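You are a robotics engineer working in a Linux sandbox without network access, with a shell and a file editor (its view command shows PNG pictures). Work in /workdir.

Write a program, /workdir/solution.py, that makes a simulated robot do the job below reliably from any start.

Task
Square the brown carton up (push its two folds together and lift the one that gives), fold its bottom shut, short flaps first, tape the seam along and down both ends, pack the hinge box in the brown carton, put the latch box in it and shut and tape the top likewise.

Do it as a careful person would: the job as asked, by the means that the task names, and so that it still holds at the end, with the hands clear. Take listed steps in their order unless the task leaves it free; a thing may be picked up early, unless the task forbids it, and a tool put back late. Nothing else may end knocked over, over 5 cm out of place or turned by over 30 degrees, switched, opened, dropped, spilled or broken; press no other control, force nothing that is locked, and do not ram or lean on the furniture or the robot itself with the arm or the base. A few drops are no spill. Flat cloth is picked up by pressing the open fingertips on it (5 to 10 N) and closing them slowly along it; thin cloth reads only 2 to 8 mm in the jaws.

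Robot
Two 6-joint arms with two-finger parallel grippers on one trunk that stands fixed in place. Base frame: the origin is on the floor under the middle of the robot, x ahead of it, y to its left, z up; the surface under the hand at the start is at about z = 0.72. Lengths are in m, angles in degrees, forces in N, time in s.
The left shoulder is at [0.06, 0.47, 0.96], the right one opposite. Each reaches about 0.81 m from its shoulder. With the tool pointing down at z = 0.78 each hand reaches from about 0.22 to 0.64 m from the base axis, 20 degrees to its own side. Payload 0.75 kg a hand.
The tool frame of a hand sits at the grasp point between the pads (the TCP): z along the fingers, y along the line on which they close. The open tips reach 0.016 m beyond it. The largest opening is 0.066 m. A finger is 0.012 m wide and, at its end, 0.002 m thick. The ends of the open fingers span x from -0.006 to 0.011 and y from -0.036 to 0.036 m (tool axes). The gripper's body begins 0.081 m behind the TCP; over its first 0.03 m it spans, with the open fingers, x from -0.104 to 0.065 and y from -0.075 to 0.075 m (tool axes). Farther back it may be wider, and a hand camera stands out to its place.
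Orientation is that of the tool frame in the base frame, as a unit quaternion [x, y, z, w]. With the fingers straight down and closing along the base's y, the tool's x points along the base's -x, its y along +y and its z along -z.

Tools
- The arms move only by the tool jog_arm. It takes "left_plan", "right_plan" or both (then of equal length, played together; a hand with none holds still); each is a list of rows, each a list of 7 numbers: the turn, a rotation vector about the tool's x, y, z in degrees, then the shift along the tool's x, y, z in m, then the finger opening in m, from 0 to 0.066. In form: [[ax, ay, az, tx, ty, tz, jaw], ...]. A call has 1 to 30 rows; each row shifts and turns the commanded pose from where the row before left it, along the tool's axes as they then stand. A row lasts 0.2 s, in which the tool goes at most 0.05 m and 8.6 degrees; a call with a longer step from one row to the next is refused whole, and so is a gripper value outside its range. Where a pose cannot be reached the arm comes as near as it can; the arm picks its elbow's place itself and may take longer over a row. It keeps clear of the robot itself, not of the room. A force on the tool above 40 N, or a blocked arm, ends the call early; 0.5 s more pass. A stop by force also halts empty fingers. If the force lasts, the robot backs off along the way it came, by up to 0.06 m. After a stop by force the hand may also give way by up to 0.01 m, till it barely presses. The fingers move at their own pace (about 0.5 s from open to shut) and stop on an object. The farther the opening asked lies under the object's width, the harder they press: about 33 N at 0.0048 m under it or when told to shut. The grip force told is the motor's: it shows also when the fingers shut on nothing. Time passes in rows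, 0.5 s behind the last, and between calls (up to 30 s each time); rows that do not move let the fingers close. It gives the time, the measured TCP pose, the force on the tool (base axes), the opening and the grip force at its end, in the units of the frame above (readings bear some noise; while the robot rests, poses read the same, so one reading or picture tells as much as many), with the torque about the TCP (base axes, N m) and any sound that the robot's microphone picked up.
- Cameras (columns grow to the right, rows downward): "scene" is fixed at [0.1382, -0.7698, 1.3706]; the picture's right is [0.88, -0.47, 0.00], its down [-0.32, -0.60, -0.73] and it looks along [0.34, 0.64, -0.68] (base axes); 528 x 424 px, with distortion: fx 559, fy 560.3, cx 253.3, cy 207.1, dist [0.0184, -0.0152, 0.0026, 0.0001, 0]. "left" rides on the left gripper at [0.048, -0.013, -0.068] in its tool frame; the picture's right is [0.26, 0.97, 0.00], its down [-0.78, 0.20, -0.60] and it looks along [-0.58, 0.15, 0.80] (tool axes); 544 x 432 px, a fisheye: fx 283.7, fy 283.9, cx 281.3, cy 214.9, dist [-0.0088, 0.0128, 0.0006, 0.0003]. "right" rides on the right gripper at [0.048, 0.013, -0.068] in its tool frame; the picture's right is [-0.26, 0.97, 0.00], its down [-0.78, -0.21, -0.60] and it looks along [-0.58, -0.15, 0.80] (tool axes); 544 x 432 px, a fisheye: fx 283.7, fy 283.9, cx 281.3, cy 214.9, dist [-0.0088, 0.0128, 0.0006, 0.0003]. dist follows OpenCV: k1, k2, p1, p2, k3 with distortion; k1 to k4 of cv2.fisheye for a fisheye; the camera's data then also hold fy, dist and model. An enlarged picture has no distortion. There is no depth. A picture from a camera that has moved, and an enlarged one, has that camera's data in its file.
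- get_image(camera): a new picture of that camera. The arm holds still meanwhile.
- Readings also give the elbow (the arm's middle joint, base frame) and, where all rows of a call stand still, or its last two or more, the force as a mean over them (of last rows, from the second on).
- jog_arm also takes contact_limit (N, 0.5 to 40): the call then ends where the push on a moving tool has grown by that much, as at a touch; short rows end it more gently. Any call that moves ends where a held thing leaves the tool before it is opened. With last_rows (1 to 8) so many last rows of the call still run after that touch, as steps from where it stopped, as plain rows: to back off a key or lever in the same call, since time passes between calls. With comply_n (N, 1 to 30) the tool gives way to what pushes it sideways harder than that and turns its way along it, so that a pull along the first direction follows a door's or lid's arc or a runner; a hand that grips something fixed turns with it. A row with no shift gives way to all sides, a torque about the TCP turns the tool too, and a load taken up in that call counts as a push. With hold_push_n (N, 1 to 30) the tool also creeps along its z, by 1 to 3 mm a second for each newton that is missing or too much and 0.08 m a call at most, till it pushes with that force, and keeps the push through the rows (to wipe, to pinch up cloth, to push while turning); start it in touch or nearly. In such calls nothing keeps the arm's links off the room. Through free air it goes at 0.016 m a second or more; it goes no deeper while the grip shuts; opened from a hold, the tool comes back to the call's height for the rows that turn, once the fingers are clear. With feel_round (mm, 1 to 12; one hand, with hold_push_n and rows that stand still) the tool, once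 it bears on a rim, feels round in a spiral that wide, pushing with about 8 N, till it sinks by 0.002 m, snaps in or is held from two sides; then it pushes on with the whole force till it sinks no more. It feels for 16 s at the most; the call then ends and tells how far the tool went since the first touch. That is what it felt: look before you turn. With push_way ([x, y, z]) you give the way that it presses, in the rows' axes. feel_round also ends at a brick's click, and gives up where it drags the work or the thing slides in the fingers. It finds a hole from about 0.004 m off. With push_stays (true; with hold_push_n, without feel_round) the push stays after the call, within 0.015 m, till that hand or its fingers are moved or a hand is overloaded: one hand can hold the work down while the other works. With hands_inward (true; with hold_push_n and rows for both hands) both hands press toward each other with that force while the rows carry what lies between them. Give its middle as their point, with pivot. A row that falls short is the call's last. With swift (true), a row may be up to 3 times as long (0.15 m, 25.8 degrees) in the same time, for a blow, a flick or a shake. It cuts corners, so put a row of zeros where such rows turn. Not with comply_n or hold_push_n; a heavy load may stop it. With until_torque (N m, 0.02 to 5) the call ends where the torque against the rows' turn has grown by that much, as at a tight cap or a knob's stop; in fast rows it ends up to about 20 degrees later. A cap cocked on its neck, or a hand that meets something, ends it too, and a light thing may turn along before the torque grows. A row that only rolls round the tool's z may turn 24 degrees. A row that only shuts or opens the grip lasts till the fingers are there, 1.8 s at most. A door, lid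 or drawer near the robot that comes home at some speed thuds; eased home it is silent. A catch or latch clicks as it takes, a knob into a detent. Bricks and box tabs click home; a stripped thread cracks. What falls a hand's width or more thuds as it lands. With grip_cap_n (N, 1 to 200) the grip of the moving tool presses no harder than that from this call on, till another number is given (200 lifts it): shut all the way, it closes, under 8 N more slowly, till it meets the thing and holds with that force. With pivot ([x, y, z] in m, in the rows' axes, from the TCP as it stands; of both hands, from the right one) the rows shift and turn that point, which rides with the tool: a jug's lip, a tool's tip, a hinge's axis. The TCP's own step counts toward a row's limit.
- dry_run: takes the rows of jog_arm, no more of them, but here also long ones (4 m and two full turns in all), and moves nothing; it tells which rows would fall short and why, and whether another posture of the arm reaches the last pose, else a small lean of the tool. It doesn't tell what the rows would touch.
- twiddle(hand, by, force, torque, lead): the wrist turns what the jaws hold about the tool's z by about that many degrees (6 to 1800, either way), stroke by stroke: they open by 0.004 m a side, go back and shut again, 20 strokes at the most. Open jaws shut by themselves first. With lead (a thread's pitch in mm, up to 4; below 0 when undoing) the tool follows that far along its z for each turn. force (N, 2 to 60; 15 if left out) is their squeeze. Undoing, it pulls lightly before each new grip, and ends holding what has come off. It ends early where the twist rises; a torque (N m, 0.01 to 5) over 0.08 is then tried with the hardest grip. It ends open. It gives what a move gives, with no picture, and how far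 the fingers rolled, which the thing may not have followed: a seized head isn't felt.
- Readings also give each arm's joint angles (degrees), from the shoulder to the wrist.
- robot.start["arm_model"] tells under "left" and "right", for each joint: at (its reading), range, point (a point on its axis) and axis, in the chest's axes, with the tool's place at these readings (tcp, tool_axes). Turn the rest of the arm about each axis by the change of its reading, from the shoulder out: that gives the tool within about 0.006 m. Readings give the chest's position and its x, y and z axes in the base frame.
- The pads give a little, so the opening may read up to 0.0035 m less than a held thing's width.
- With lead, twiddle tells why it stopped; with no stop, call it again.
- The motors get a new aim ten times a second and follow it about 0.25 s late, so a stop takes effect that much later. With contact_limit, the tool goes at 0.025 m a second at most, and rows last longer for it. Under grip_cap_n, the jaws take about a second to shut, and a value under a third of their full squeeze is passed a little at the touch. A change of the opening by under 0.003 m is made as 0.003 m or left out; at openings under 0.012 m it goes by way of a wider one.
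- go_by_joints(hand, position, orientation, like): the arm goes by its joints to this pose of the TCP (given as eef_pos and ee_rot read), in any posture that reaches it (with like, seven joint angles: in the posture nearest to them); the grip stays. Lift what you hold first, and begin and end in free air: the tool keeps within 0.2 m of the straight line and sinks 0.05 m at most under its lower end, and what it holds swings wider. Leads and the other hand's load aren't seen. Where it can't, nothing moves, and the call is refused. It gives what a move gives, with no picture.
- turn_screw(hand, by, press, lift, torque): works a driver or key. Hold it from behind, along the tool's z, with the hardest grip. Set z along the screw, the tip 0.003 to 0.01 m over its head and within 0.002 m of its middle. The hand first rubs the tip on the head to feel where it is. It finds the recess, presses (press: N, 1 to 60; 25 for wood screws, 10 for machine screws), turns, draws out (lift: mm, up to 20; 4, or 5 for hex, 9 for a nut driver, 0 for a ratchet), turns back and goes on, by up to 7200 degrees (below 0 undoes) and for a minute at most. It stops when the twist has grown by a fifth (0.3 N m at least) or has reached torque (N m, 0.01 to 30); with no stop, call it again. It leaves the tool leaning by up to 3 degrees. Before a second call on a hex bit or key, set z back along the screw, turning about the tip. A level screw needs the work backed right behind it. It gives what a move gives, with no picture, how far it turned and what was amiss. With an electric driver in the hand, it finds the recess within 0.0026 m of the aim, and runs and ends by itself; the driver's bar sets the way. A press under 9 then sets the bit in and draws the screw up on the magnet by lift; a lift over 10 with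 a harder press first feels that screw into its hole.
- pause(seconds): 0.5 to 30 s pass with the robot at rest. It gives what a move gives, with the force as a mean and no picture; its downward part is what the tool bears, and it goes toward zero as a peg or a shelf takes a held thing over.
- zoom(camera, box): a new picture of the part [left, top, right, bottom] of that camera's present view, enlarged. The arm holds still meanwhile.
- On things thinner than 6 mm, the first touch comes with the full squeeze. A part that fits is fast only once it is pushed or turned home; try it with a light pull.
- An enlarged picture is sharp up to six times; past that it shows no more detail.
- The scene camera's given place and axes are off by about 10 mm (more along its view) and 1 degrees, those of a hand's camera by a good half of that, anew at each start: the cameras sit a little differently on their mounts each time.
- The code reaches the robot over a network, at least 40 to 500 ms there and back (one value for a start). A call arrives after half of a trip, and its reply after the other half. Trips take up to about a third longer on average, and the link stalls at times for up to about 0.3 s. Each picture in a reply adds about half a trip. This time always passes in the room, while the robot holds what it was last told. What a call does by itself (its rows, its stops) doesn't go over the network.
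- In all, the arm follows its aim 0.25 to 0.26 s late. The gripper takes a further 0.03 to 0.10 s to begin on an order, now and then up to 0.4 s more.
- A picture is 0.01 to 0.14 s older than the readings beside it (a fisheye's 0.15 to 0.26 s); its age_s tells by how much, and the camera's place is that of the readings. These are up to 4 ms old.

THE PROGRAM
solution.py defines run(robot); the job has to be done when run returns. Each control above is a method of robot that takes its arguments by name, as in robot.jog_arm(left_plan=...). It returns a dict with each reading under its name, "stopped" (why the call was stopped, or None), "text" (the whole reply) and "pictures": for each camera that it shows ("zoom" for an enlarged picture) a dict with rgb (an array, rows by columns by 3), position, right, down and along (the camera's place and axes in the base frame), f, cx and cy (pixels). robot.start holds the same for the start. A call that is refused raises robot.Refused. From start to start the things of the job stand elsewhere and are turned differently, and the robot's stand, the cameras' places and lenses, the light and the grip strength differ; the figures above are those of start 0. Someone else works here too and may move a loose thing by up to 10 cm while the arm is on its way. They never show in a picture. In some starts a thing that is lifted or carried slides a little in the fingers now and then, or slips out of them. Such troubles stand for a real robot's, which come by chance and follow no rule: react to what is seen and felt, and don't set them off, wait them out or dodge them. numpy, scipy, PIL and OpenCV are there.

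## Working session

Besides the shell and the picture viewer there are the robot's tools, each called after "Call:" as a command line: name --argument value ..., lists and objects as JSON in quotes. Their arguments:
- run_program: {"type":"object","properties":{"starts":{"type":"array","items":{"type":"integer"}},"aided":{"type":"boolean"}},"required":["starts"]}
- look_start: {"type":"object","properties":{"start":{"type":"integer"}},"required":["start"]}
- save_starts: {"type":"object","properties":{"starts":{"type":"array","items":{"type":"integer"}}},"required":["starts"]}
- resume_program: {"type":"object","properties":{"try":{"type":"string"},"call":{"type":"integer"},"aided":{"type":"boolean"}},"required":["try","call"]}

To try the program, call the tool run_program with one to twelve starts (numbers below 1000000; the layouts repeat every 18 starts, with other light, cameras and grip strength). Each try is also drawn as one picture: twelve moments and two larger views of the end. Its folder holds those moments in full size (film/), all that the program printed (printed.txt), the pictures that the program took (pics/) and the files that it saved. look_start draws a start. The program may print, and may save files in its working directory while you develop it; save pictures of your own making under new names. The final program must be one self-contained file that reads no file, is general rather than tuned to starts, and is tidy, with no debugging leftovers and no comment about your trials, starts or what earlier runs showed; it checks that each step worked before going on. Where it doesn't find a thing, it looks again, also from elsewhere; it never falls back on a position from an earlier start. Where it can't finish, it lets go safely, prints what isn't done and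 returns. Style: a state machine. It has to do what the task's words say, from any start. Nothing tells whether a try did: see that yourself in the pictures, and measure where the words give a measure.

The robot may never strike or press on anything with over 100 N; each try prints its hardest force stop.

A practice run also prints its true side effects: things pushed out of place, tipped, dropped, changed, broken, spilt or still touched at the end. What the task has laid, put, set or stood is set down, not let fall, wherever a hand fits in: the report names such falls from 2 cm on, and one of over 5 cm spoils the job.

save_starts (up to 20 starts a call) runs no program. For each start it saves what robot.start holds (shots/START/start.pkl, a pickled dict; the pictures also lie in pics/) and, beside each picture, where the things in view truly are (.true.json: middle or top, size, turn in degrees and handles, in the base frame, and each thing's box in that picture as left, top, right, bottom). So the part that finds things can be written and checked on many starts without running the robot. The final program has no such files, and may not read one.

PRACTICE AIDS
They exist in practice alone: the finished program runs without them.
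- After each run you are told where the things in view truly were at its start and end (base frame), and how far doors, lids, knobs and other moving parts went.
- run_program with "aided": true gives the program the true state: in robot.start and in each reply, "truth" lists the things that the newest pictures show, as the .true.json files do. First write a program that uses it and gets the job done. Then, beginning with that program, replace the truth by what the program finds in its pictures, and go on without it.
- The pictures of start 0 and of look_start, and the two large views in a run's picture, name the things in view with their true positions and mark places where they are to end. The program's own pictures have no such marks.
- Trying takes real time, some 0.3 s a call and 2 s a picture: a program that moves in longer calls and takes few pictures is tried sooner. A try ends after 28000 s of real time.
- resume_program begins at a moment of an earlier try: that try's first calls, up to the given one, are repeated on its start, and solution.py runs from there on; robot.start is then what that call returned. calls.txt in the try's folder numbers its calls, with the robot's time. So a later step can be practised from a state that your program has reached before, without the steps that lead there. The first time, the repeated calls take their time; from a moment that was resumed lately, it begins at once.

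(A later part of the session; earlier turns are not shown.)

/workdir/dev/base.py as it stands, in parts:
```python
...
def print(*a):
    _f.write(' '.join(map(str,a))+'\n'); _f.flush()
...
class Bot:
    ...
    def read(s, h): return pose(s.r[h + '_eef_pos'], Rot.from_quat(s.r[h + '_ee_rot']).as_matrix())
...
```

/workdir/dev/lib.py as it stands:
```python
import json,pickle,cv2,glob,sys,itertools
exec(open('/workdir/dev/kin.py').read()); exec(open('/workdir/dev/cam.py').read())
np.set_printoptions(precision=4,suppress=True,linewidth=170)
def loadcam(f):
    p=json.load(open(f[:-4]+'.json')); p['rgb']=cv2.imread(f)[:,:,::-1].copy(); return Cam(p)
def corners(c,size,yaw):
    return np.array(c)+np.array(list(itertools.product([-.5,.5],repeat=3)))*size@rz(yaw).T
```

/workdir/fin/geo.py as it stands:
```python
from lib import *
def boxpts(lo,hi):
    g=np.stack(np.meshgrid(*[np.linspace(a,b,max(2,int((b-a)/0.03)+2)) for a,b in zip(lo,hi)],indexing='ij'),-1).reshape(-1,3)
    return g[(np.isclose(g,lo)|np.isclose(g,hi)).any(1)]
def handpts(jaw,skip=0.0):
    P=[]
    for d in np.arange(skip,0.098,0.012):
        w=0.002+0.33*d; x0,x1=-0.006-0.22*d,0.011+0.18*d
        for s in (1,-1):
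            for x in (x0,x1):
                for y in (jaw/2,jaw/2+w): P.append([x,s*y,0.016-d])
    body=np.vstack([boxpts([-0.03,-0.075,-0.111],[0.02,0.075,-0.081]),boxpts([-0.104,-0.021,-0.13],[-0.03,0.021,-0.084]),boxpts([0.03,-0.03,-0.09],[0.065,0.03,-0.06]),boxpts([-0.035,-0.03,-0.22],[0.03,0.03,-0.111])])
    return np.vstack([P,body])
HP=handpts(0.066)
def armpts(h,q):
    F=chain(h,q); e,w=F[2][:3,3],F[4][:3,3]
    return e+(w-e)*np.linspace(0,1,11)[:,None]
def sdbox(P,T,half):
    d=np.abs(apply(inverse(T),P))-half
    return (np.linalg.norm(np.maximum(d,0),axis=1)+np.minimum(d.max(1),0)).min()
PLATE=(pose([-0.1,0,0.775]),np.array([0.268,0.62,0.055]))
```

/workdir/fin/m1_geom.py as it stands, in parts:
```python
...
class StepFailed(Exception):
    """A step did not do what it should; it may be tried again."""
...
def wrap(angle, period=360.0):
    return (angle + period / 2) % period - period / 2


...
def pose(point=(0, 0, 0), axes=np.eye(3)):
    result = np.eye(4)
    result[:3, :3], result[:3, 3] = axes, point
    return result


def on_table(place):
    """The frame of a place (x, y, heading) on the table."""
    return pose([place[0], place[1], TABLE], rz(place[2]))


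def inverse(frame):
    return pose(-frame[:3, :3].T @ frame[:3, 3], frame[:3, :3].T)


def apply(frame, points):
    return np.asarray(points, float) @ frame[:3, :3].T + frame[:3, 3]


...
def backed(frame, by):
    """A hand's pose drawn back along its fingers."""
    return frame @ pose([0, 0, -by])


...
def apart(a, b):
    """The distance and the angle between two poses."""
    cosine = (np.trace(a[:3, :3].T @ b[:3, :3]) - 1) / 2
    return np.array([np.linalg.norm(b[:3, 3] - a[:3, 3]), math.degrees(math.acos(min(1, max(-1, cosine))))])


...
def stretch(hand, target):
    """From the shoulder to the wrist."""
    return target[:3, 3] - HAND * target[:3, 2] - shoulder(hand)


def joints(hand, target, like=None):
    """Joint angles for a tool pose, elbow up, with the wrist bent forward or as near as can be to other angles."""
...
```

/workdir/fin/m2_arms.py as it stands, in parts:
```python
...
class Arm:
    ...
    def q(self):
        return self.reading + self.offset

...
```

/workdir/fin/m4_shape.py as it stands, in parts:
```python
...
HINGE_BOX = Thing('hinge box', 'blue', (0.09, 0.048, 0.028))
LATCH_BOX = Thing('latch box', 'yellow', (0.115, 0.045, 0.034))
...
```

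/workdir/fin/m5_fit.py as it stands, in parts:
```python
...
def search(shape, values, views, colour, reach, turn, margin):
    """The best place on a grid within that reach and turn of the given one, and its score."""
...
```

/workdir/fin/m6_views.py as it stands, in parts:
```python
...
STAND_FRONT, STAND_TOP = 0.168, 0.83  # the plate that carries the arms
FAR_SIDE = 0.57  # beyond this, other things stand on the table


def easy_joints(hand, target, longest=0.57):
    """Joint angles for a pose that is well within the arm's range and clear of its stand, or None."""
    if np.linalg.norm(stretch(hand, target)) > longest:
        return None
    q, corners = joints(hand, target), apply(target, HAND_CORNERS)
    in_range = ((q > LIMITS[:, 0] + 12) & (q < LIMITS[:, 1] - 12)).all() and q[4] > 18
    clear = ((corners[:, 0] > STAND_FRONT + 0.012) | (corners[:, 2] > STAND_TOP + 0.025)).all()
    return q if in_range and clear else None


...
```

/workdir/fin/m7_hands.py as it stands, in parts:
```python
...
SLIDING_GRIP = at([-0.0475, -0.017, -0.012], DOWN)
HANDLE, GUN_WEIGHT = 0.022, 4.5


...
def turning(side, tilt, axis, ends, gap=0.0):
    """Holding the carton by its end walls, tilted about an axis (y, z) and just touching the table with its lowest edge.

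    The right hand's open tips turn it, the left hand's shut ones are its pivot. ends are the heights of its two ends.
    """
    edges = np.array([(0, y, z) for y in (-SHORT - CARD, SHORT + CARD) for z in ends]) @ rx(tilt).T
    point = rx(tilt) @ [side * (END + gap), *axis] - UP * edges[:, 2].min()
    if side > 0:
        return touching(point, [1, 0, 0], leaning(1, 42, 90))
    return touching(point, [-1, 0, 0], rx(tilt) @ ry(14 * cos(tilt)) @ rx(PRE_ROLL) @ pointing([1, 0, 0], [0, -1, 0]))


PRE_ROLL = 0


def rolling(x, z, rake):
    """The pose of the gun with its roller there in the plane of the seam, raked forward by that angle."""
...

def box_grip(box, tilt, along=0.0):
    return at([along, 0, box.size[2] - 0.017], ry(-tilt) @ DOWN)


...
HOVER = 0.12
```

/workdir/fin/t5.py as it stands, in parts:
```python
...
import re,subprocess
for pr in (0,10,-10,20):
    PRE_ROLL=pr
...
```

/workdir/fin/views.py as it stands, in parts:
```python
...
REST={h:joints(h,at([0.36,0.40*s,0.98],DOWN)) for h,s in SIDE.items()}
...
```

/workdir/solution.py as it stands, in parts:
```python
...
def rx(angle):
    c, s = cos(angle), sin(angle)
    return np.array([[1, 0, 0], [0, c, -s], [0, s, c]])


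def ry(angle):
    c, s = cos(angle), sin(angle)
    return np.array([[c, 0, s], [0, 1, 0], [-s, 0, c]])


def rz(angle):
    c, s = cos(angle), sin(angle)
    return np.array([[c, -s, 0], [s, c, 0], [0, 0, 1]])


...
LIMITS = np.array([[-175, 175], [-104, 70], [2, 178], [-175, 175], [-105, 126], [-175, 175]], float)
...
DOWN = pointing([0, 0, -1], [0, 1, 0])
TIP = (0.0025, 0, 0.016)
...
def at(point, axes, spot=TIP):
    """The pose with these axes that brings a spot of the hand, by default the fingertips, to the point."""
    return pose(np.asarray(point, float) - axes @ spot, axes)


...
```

```bash
cd /workdir/fin; export OMP_NUM_THREADS=1 OPENBLAS_NUM_THREADS=1
python3 - <<'E'
s=open('m7_hands.py').read()
a=s.index('def box_grip(')
s=s[:a]+'''def box_grip(box, axes, along=0.0):
    return at([along, 0, box.size[2] - 0.017], axes @ DOWN)


def carrying(box, start, end):
    """The left hand's poses for taking a box at one place and for setting it down at another.

    Where it is hard to reach, the hand comes at it askew, and the box turns in line as the jaws shut.
    """
    choices = []
    for yaw, lean, tilt, flip in itertools.product((0, 10, -10, 20, -20), (0, 10, -10, 18, -18),
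                                                   (0, 14, -14, 28, -28, 36, -36), (0, 180)):
        take = on_table(start) @ box_grip(box, rz(flip + yaw) @ rx(lean) @ ry(-tilt))
        first = easy_joints('left', take, 0.588)
        if first is None or easy_joints('left', backed(take, HOVER), 0.588) is None:
            continue
        for put in (on_table(end) @ box_grip(box, rz(turn) @ ry(-tilt)) for turn in (0, 180)):
            last = easy_joints('left', put)
            if last is not None:
                reach = max(np.linalg.norm(stretch('left', take)) - 0.55, 0)
                cost = abs(yaw) + 2 * abs(lean) + 0.3 * abs(tilt) + 400 * reach + 0.05 * np.abs(first - last).sum()
                choices.append((cost + 0.03 * np.abs(first - REST).sum(), take, put))
    if not choices:
        raise StepFailed(f'the {box.name} is out of reach')
    return min(choices, key=lambda choice: choice[0])[1:]


'''
s=s.replace("HANDLE, GUN_WEIGHT = 0.022, 4.5","HANDLE, GUN_WEIGHT = 0.022, 4.5\nHOVER = 0.12").replace("rx(PRE_ROLL)","rx(12)").replace("PRE_ROLL = 0\n\n\n","")
open('m7_hands.py','w').write(s)
E
sed -i 's/for pr in (0,10,-10,20):/for pr in (0,):/' t5.py; python3 t5.py | grep -v "tilt -*0 lean -*0 yaw -*0.*tilt -*0 lean -*0 yaw -*0"; cat views.py | head -60
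```

```text
0 flip left [ 31.  16. 120.  66.  35. -41.] [ 32.  26. 123.  83.  39. -21.] 0.353
0 flip right [  28.   35.  112.  107.   66. -154.] [ 33.  54. 126. 126.  83.  30.] 0.387
0 stand left [ 30.  24. 101.  55.  39. -20.] [ 31.  30. 106.  65.  45.  -7.] 0.43
0 stand right [ 22.  35. 107. 101.  66. -59.] [ 23.  52. 116. 115.  83.  43.] 0.406
6:  latch (0.56, 0.01, 130)  | the latch box is out of reach | the latch box is out of reach
9:  latch (0.52, 0.06, -109)  | tilt 34 lean 12 yaw -20 d 0.540 [32 57 65 44 45 94] [13 68 12] | tilt 12 lean 12 yaw -10 d 0.557 [ 39  58  58   9  50 114] [ 4 75 14]
10: latch (0.58, 0.05, -109)  | the latch box is out of reach | the latch box is out of reach
11: hinge (0.23, 0.2, 72)  | tilt -35 lean 6 yaw 10 d 0.284 [ 34  29 135  75  37  26] [13 67 12] | tilt 0 lean 18 yaw 0 d 0.375 [ 52  31 115  13  50 -66] [ 0 52 17]
12: latch (0.34, -0.03, -12)  | tilt 14 lean -0 yaw 0 d 0.539 [  65   53   66  -14   53 -119] [ 9 42 18] | tilt 14 lean 0 yaw 0 d 0.542 [ 65  54  65 -14  54  60] [-8 32 25]
from geo import *
M0={h:startview(5,h).mount for h in SIDE}; V={h:startview(5,h) for h in SIDE}
REST={h:joints(h,at([0.36,0.40*s,0.98],DOWN)) for h,s in SIDE.items()}
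def clear(h,q):
    P=apply(forward(h,q),HP); A=armpts(h,q)
    return P[:,2].min()>0.86 and (P[:,0]-0.3*(P[:,2]-0.72)).max()<0.50 and P[:,0].min()>0.10 and min(sdbox(P,*PLATE),sdbox(A,*PLATE)-0.035)>0.05 and P[:,2].max()<1.36 and (P[:,1]*SIDE[h]).min()>-0.20
def path(h,a,b): return all(clear(h,a+(b-a)*t) for t in np.linspace(0,1,9)[1:-1])
def cam(h,q,x): return forward(h,q+x[:6])@M0[h]@pose(x[6:9]*1e-3,turned(x[9:12]))
def delta(A,B): return np.r_[(B[:3,3]-A[:3,3])*1e3,turn_of(B[:3,:3]@A[:3,:3].T)]
def info(h,q,place):
    v=V[h]; v.tool=forward(h,q); v.mount=M0[h]; B=flat(place); o=outline(B,v.pose[:3,3],0.014); P=o.points(B); ok=v.shows(P)
    if ok.mean()<0.7: return None
    P=P[ok]; u=v.pixels(P); n=unit(v.pixels(P+o.outward[ok]*1e-3)-u); T=v.pose
    J=np.array([((v.pixels(P,pose(T[:3,3]+e[:3]*1e-3,turned(e[3:])@T[:3,:3]))-u)*n).sum(1)/0.01 for e in np.eye(6)*0.01]).T
    S=np.linalg.inv(J.T@J/0.7**2+1e-6*np.eye(6))+np.diag([.5,.5,.5,.12,.12,.12])**2
    G=np.zeros((6,27)); k=0 if h=='left' else 12
    for i in range(12): G[:,k+i]=delta(T,cam(h,q,np.eye(12)[i]*0.01))/0.01
    for i,e in enumerate(np.diag([1e-5,1e-5,0.01])): G[:,24+i]=delta(T,on_table(place)@inverse(on_table(np.array(place)+e))@T)/0.01
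    return G.T@np.linalg.inv(S)@G
PRIOR=np.diag(1/np.r_[[2,2,2,3,3,3,4,4,4,.5,.5,.5]*2,100,100,30]**2)
def work():
    W=[]
    for h,s in SIDE.items():
        for p,R in (([0.41,0.17*s-0.03,0.725],pointing([0,-0.8*s,-1],[0,s,-0.8])),([0.35,0.03+0.11*s,0.85],rz(90)@ry(s*35)@rz(90-90*s)@DOWN),([0.35,0.03+0.11*s,0.85],rz(90)@ry(s*35)@rz(90)@DOWN),([0.42,0.3*s,0.73],DOWN),([0.35,0.0 if s>0 else -0.15,0.85],rx(-20*s)@DOWN)):
            q=joints(h,at(p,R)); G=np.zeros((3,27)); k=0 if h=='left' else 12
            for i in range(6): G[:,k+i]=(apply(forward(h,q+np.eye(6)[i]*0.01),TIP)-apply(forward(h,q),TIP))*1e5
            W.append(G)
    return np.vstack(W)
W=work()
def cost(H): return np.trace(W@np.linalg.solve(H,W.T))/10
def cands(h,places,n,rng,need):
    out=[]
    while len(out)<n:
        q=np.round(rng.uniform([-5,-50,40,-110,20,-150],[85,45,150,110,118,150])/5)*5
        C=forward(h,q)@M0[h]; c=np.mean(places,0); d=apply(inverse(C),[c[0],c[1],0.72]); r=np.linalg.norm(d)
        if d[2]/r<0.8 or d[1]/r>0.05 or r>0.6 or (C[2,3]-0.72)/r<0.58 or not clear(h,q): continue
        I=[info(h,q,p) for p in places]
        if sum(i is not None for i in I)<need: continue
        out.append((q,[np.zeros((27,27)) if i is None else i for i in I]))
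    return out
def choose(C,n,m):
    sel={h:list(range(n)) for h in SIDE}
    for it in range(3):
        for k in range(n):
            for h in SIDE:
                H=[PRIOR+sum(C[g][i][1][p] for g in SIDE for j,i in enumerate(sel[g]) if (g,j)!=(h,k)) for p in range(m)]
                sel[h][k]=int(np.argmin([sum(cost(H[p]+c[1][p]) for p in range(m)) +1e3*(i in sel[h][:k]+sel[h][k+1:]) for i,c in enumerate(C[h])]))
    print('rms mm',[round(cost(PRIOR+sum(C[g][i][1][p] for g in SIDE for i in sel[g]))**.5,2) for p in range(m)])
    import itertools
    for h in SIDE:
        Q=[REST[h]]+[C[h][i][0] for i in sel[h]]; D=np.array([[np.abs(a-b).max()+1000*(not path(h,a,b)) for a in Q] for b in Q])
        best=min(itertools.permutations(range(1,n+1)),key=lambda p:sum(D[a,b] for a,b in zip((0,)+p,p+(0,))))
        print(h,sum(D[a,b] for a,b in zip((0,)+best,best+(0,))),[tuple(int(v) for v in Q[i]) for i in best])
        for i in best: c=forward(h,Q[i])@M0[h]; print('   ',c[:3,3],c[:3,2],[int(x.any()) for x in C[h][sel[h][i-1]][1]])
if __name__=='__main__':
    rng=np.random.default_rng(1); print(REST)
    if sys.argv[1]=='cal':
        P=[(0.41,-0.03,90)]; choose({h:cands(h,P,1200,rng,1) for h in SIDE},7,1)
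    else:
        P=[(0.32,-0.21,90),(0.48,-0.30,108),(0.45,-0.08,111),(0.29,-0.13,99),(0.36,-0.06,68),(0.43,-0.28,64)]; choose({h:cands(h,P,500,rng,6) for h in SIDE},5,6)
```

```bash
cd /workdir/fin; export OMP_NUM_THREADS=1 OPENBLAS_NUM_THREADS=1
python3 - <<'E'
s=open('m6_views.py').read()
s=s.replace("in_range = ((q > LIMITS[:, 0] + 12) & (q < LIMITS[:, 1] - 12)).all() and q[4] > 18","in_range = (np.minimum(q - LIMITS[:, 0], LIMITS[:, 1] - q) > [12, 5, 12, 12, 12, 12]).all() and q[4] > 18")
s=s.replace("FAR_SIDE = 0.57  # beyond this, other things stand on the table\n","")
open('m6_views.py','w').write(s)
E
python3 t5.py | grep -v "tilt -*0 lean -*0 yaw -*0.*tilt -*0 lean -*0 yaw -*0"
```

```text
0 flip left [ 31.  16. 120.  66.  35. -41.] [ 32.  26. 123.  83.  39. -21.] 0.353
0 flip right [  28.   35.  112.  107.   66. -154.] [ 33.  54. 126. 126.  83.  30.] 0.387
0 stand left [ 30.  24. 101.  55.  39. -20.] [ 31.  30. 106.  65.  45.  -7.] 0.43
0 stand right [ 22.  35. 107. 101.  66. -59.] [ 23.  52. 116. 115.  83.  43.] 0.406
6:  latch (0.56, 0.01, 130)  | tilt -36 lean -0 yaw 0 d 0.554 [ 41  60  59  12  26 161] [13 68 12] | the latch box is out of reach
9:  latch (0.52, 0.06, -109)  | tilt 35 lean 6 yaw -10 d 0.559 [30 61 56 42 55 89] [13 68 12] | tilt 14 lean 10 yaw 0 d 0.563 [ 38  59  55  13  53 101] [ 4 75 14]
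10: latch (0.58, 0.05, -109)  | tilt 30 lean 19 yaw -20 d 0.571 [31 65 51 38 43 95] [13 68 12] | the latch box is out of reach
11: hinge (0.23, 0.2, 72)  | tilt -35 lean 6 yaw 10 d 0.284 [ 34  29 135  75  37  26] [13 67 12] | tilt 0 lean 18 yaw 0 d 0.375 [ 52  31 115  13  50 -66] [ 0 52 17]
12: latch (0.34, -0.03, -12)  | tilt 0 lean 0 yaw 0 d 0.575 [61 61 48  0 71 49] [ 0 25 30] | tilt 14 lean 0 yaw 0 d 0.542 [ 65  54  65 -14  54  60] [-8 32 25]
```

```bash
cd /workdir/fin; export OMP_NUM_THREADS=1 OPENBLAS_NUM_THREADS=1
python3 - <<'E'
s=open('m7_hands.py').read()
a=s.index('def carrying(')
s=s[:a]+'''def carrying(box, start, ends, tilts=(0, 14, -14, 28, -28, 36, -36), along=0.0):
    """The left hand's poses for taking a box at a place and for setting it down in the handiest of some frames.

    Where it is hard to reach, the hand comes at it askew, and the box turns in line as the jaws shut.
    """
    choices = []
    for tilt in tilts:
        puts = [end @ box_grip(box, ry(-tilt), along) for end in ends]
        puts = [(put, q) for put, q in ((put, easy_joints('left', put)) for put in puts) if q is not None]
        for yaw, lean, flip in itertools.product((0, 10, -10, 20, -20), (0, 10, -10, 18, -18), (0, 180)):
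            take = on_table(start) @ pose(axes=rz(flip)) @ box_grip(box, rz(yaw) @ rx(lean) @ ry(-tilt), along)
            first = easy_joints('left', take, 0.588)
            if first is not None and easy_joints('left', backed(take, HOVER), 0.588) is not None:
                reach = max(np.linalg.norm(stretch('left', take)) - 0.55, 0)
                cost = abs(yaw) + 2 * abs(lean) + 0.4 * abs(tilt) + 400 * reach + 0.03 * np.abs(first - REST).sum()
                choices += [(cost + 0.03 * np.abs(first - last).sum() + 40 * apart(take, put)[0], take, put) for put, last in puts]
    if not choices:
        raise StepFailed(f'the {box.name} is out of reach')
    return min(choices, key=lambda choice: choice[0])[1:]


'''
open('m7_hands.py','w').write(s)
E
cat > t5.py <<'E'
from geo import *
import re,subprocess
SP=[(0.30,0.33,0),(0.30,0.33,180)]+[(0.54,0.30,h) for h in range(0,360,45)]
for l in subprocess.check_output('python3 ../dev/lay.py',shell=True,text=True).split('\n'):
    P={box:eval(m[1]) for box,m in ((box,re.search(box.name[:5]+r' b\((.*?)\)',l)) for box in (HINGE_BOX,LATCH_BOX)) if m}
    o=l[:3]
    for box in sorted(P,key=lambda b:-P[b][1]):
        p=P[box]; other=[v for k,v in P.items() if k!=box][0]; t0=time.time()
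        take,put=carrying(box,p,[on_table(e) for e in SP if math.dist(e[:2],other[:2])>0.125]); z=(inverse(on_table(p))@take)[:3,:3]
        o+=' | %s tilt %.0f lean %.0f yaw %.0f d %.3f %s %s %s'%(box.name[0],np.degrees(np.arcsin(z[0,2])),np.degrees(np.arcsin(z[1,2])),wrap(np.degrees(np.arctan2(z[0,1],z[1,1])),180),np.linalg.norm(stretch('left',take)),joints('left',take).round().astype(int),apply(put,TIP)[0].round(2),joints('left',put).round().astype(int)[3:])
        P[box]=apply(put,TIP)
    print(o,'%.1f'%(time.time()-t0))
E
python3 t5.py
```

```text
0:  | h tilt 0 lean 0 yaw 0 d 0.428 [ 39  36 101   0  43  49] 0.3 [ 0 24 30] | l tilt 0 lean 0 yaw 0 d 0.532 [44 51 68  0 60 39] 0.54 [ 0 56 19] 0.0
1:  | l tilt 0 lean 0 yaw 0 d 0.519 [39 49 73  0 58 77] 0.54 [ 0 56 64] | h tilt 0 lean 0 yaw 0 d 0.412 [ 61  34 106   0  40  87] 0.3 [ 0 24 30] 0.0
2:  | l tilt 0 lean 0 yaw 0 d 0.524 [35 50 72  0 59 97] 0.54 [  0  56 109] | h tilt 0 lean 0 yaw 0 d 0.395 [ 55  32 110   0  38 -67] 0.3 [   0   23 -149] 0.0
3:  | l tilt 0 lean 0 yaw 0 d 0.542 [37 53 64  0 62 84] 0.54 [ 0 56 64] | h tilt 0 lean 0 yaw 0 d 0.511 [55 48 76  0 56 88] 0.3 [ 0 24 30] 0.0
4:  | h tilt 0 lean 0 yaw 0 d 0.350 [ 49  27 121   0  32  -6] 0.3 [ 0 24 30] | l tilt 0 lean 0 yaw 0 d 0.523 [ 37  49  72   0  58 -73] 0.54 [  0  56 -70] 0.0
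5:  | l tilt 0 lean 0 yaw 0 d 0.348 [ 50  26 121   0  33 104] 0.3 [ 0 25 30] | h tilt 0 lean 0 yaw 0 d 0.473 [61 42 89  0 49 26] 0.54 [ 0 56 19] 0.0
6:  | h tilt 0 lean 0 yaw 0 d 0.497 [ 45  46  81   0  53 -25] 0.54 [  0  56 -25] | l tilt -36 lean -0 yaw 0 d 0.554 [ 41  60  59  12  26 161] 0.3 [13 68 12] 0.0
7:  | l tilt 0 lean 0 yaw 0 d 0.532 [ 41  51  68   0  60 -70] 0.54 [  0  56 -70] | h tilt 0 lean 0 yaw 0 d 0.472 [ 52  42  89   0  49 -58] 0.3 [ 0 24 30] 0.0
8:  | h tilt 0 lean 0 yaw 0 d 0.301 [ 30  22 132   0  26 -70] 0.3 [   0   23 -149] | l tilt 0 lean 0 yaw 0 d 0.452 [ 37  38  95   0  47 -53] 0.54 [  0  56 -70] 0.0
9:  | l tilt 35 lean 6 yaw -10 d 0.559 [30 61 56 42 55 89] 0.54 [47 54 64] | h tilt 0 lean 0 yaw 0 d 0.549 [ 52  55  61   0  63 -64] 0.3 [   0   23 -149] 0.0
10: | h tilt 0 lean 0 yaw 0 d 0.404 [ 55  33 108   0  39 -56] 0.3 [ 0 24 30] | l tilt 30 lean 19 yaw -20 d 0.571 [31 65 51 38 43 95] 0.54 [47 54 64] 0.0
11: | h tilt -35 lean 6 yaw 10 d 0.284 [ 34  29 135  75  37  26] 0.3 [13 67 12] | l tilt 0 lean 0 yaw 0 d 0.448 [ 41  38  96   0  46 -73] 0.54 [  0  56 -70] 0.0
12: | h tilt 0 lean 0 yaw 0 d 0.483 [ 49  44  86   0  51 -64] 0.54 [  0  56 -70] | l tilt 0 lean 0 yaw 0 d 0.575 [61 61 48  0 71 49] 0.3 [ 0 25 30] 0.0
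13: | h tilt 0 lean 0 yaw 0 d 0.435 [ 56  37  99   0  44 -11] 0.3 [ 0 24 30] | l tilt 0 lean 0 yaw 0 d 0.547 [ 46  54  62   0  63 -23] 0.54 [  0  56 -25] 0.0
14: | h tilt 0 lean 0 yaw 0 d 0.375 [ 44  30 115   0  36  89] 0.3 [ 0 24 30] | l tilt 0 lean 0 yaw 0 d 0.534 [ 41  52  68   0  61 -21] 0.54 [  0  56 -25] 0.0
15: | h tilt 0 lean 0 yaw 0 d 0.356 [ 50  28 119   0  33 -61] 0.3 [   0   23 -149] | l tilt 0 lean 0 yaw 0 d 0.531 [37 51 69  0 60  0] 0.54 [ 0 56 19] 0.0
16: | l tilt 0 lean 0 yaw 0 d 0.314 [ 51  22 129   0  29 -44] 0.3 [ 0 25 30] | h tilt 0 lean 0 yaw 0 d 0.398 [ 43  32 109   0  38 -60] 0.54 [  0  56 -70] 0.0
17: | l tilt 0 lean 0 yaw 0 d 0.522 [16 49 72  0 58  7] 0.54 [ 0 56 19] | h tilt 0 lean 0 yaw 0 d 0.470 [ 34  42  90   0  49 -64] 0.3 [   0   23 -149] 0.0
 0.0
```

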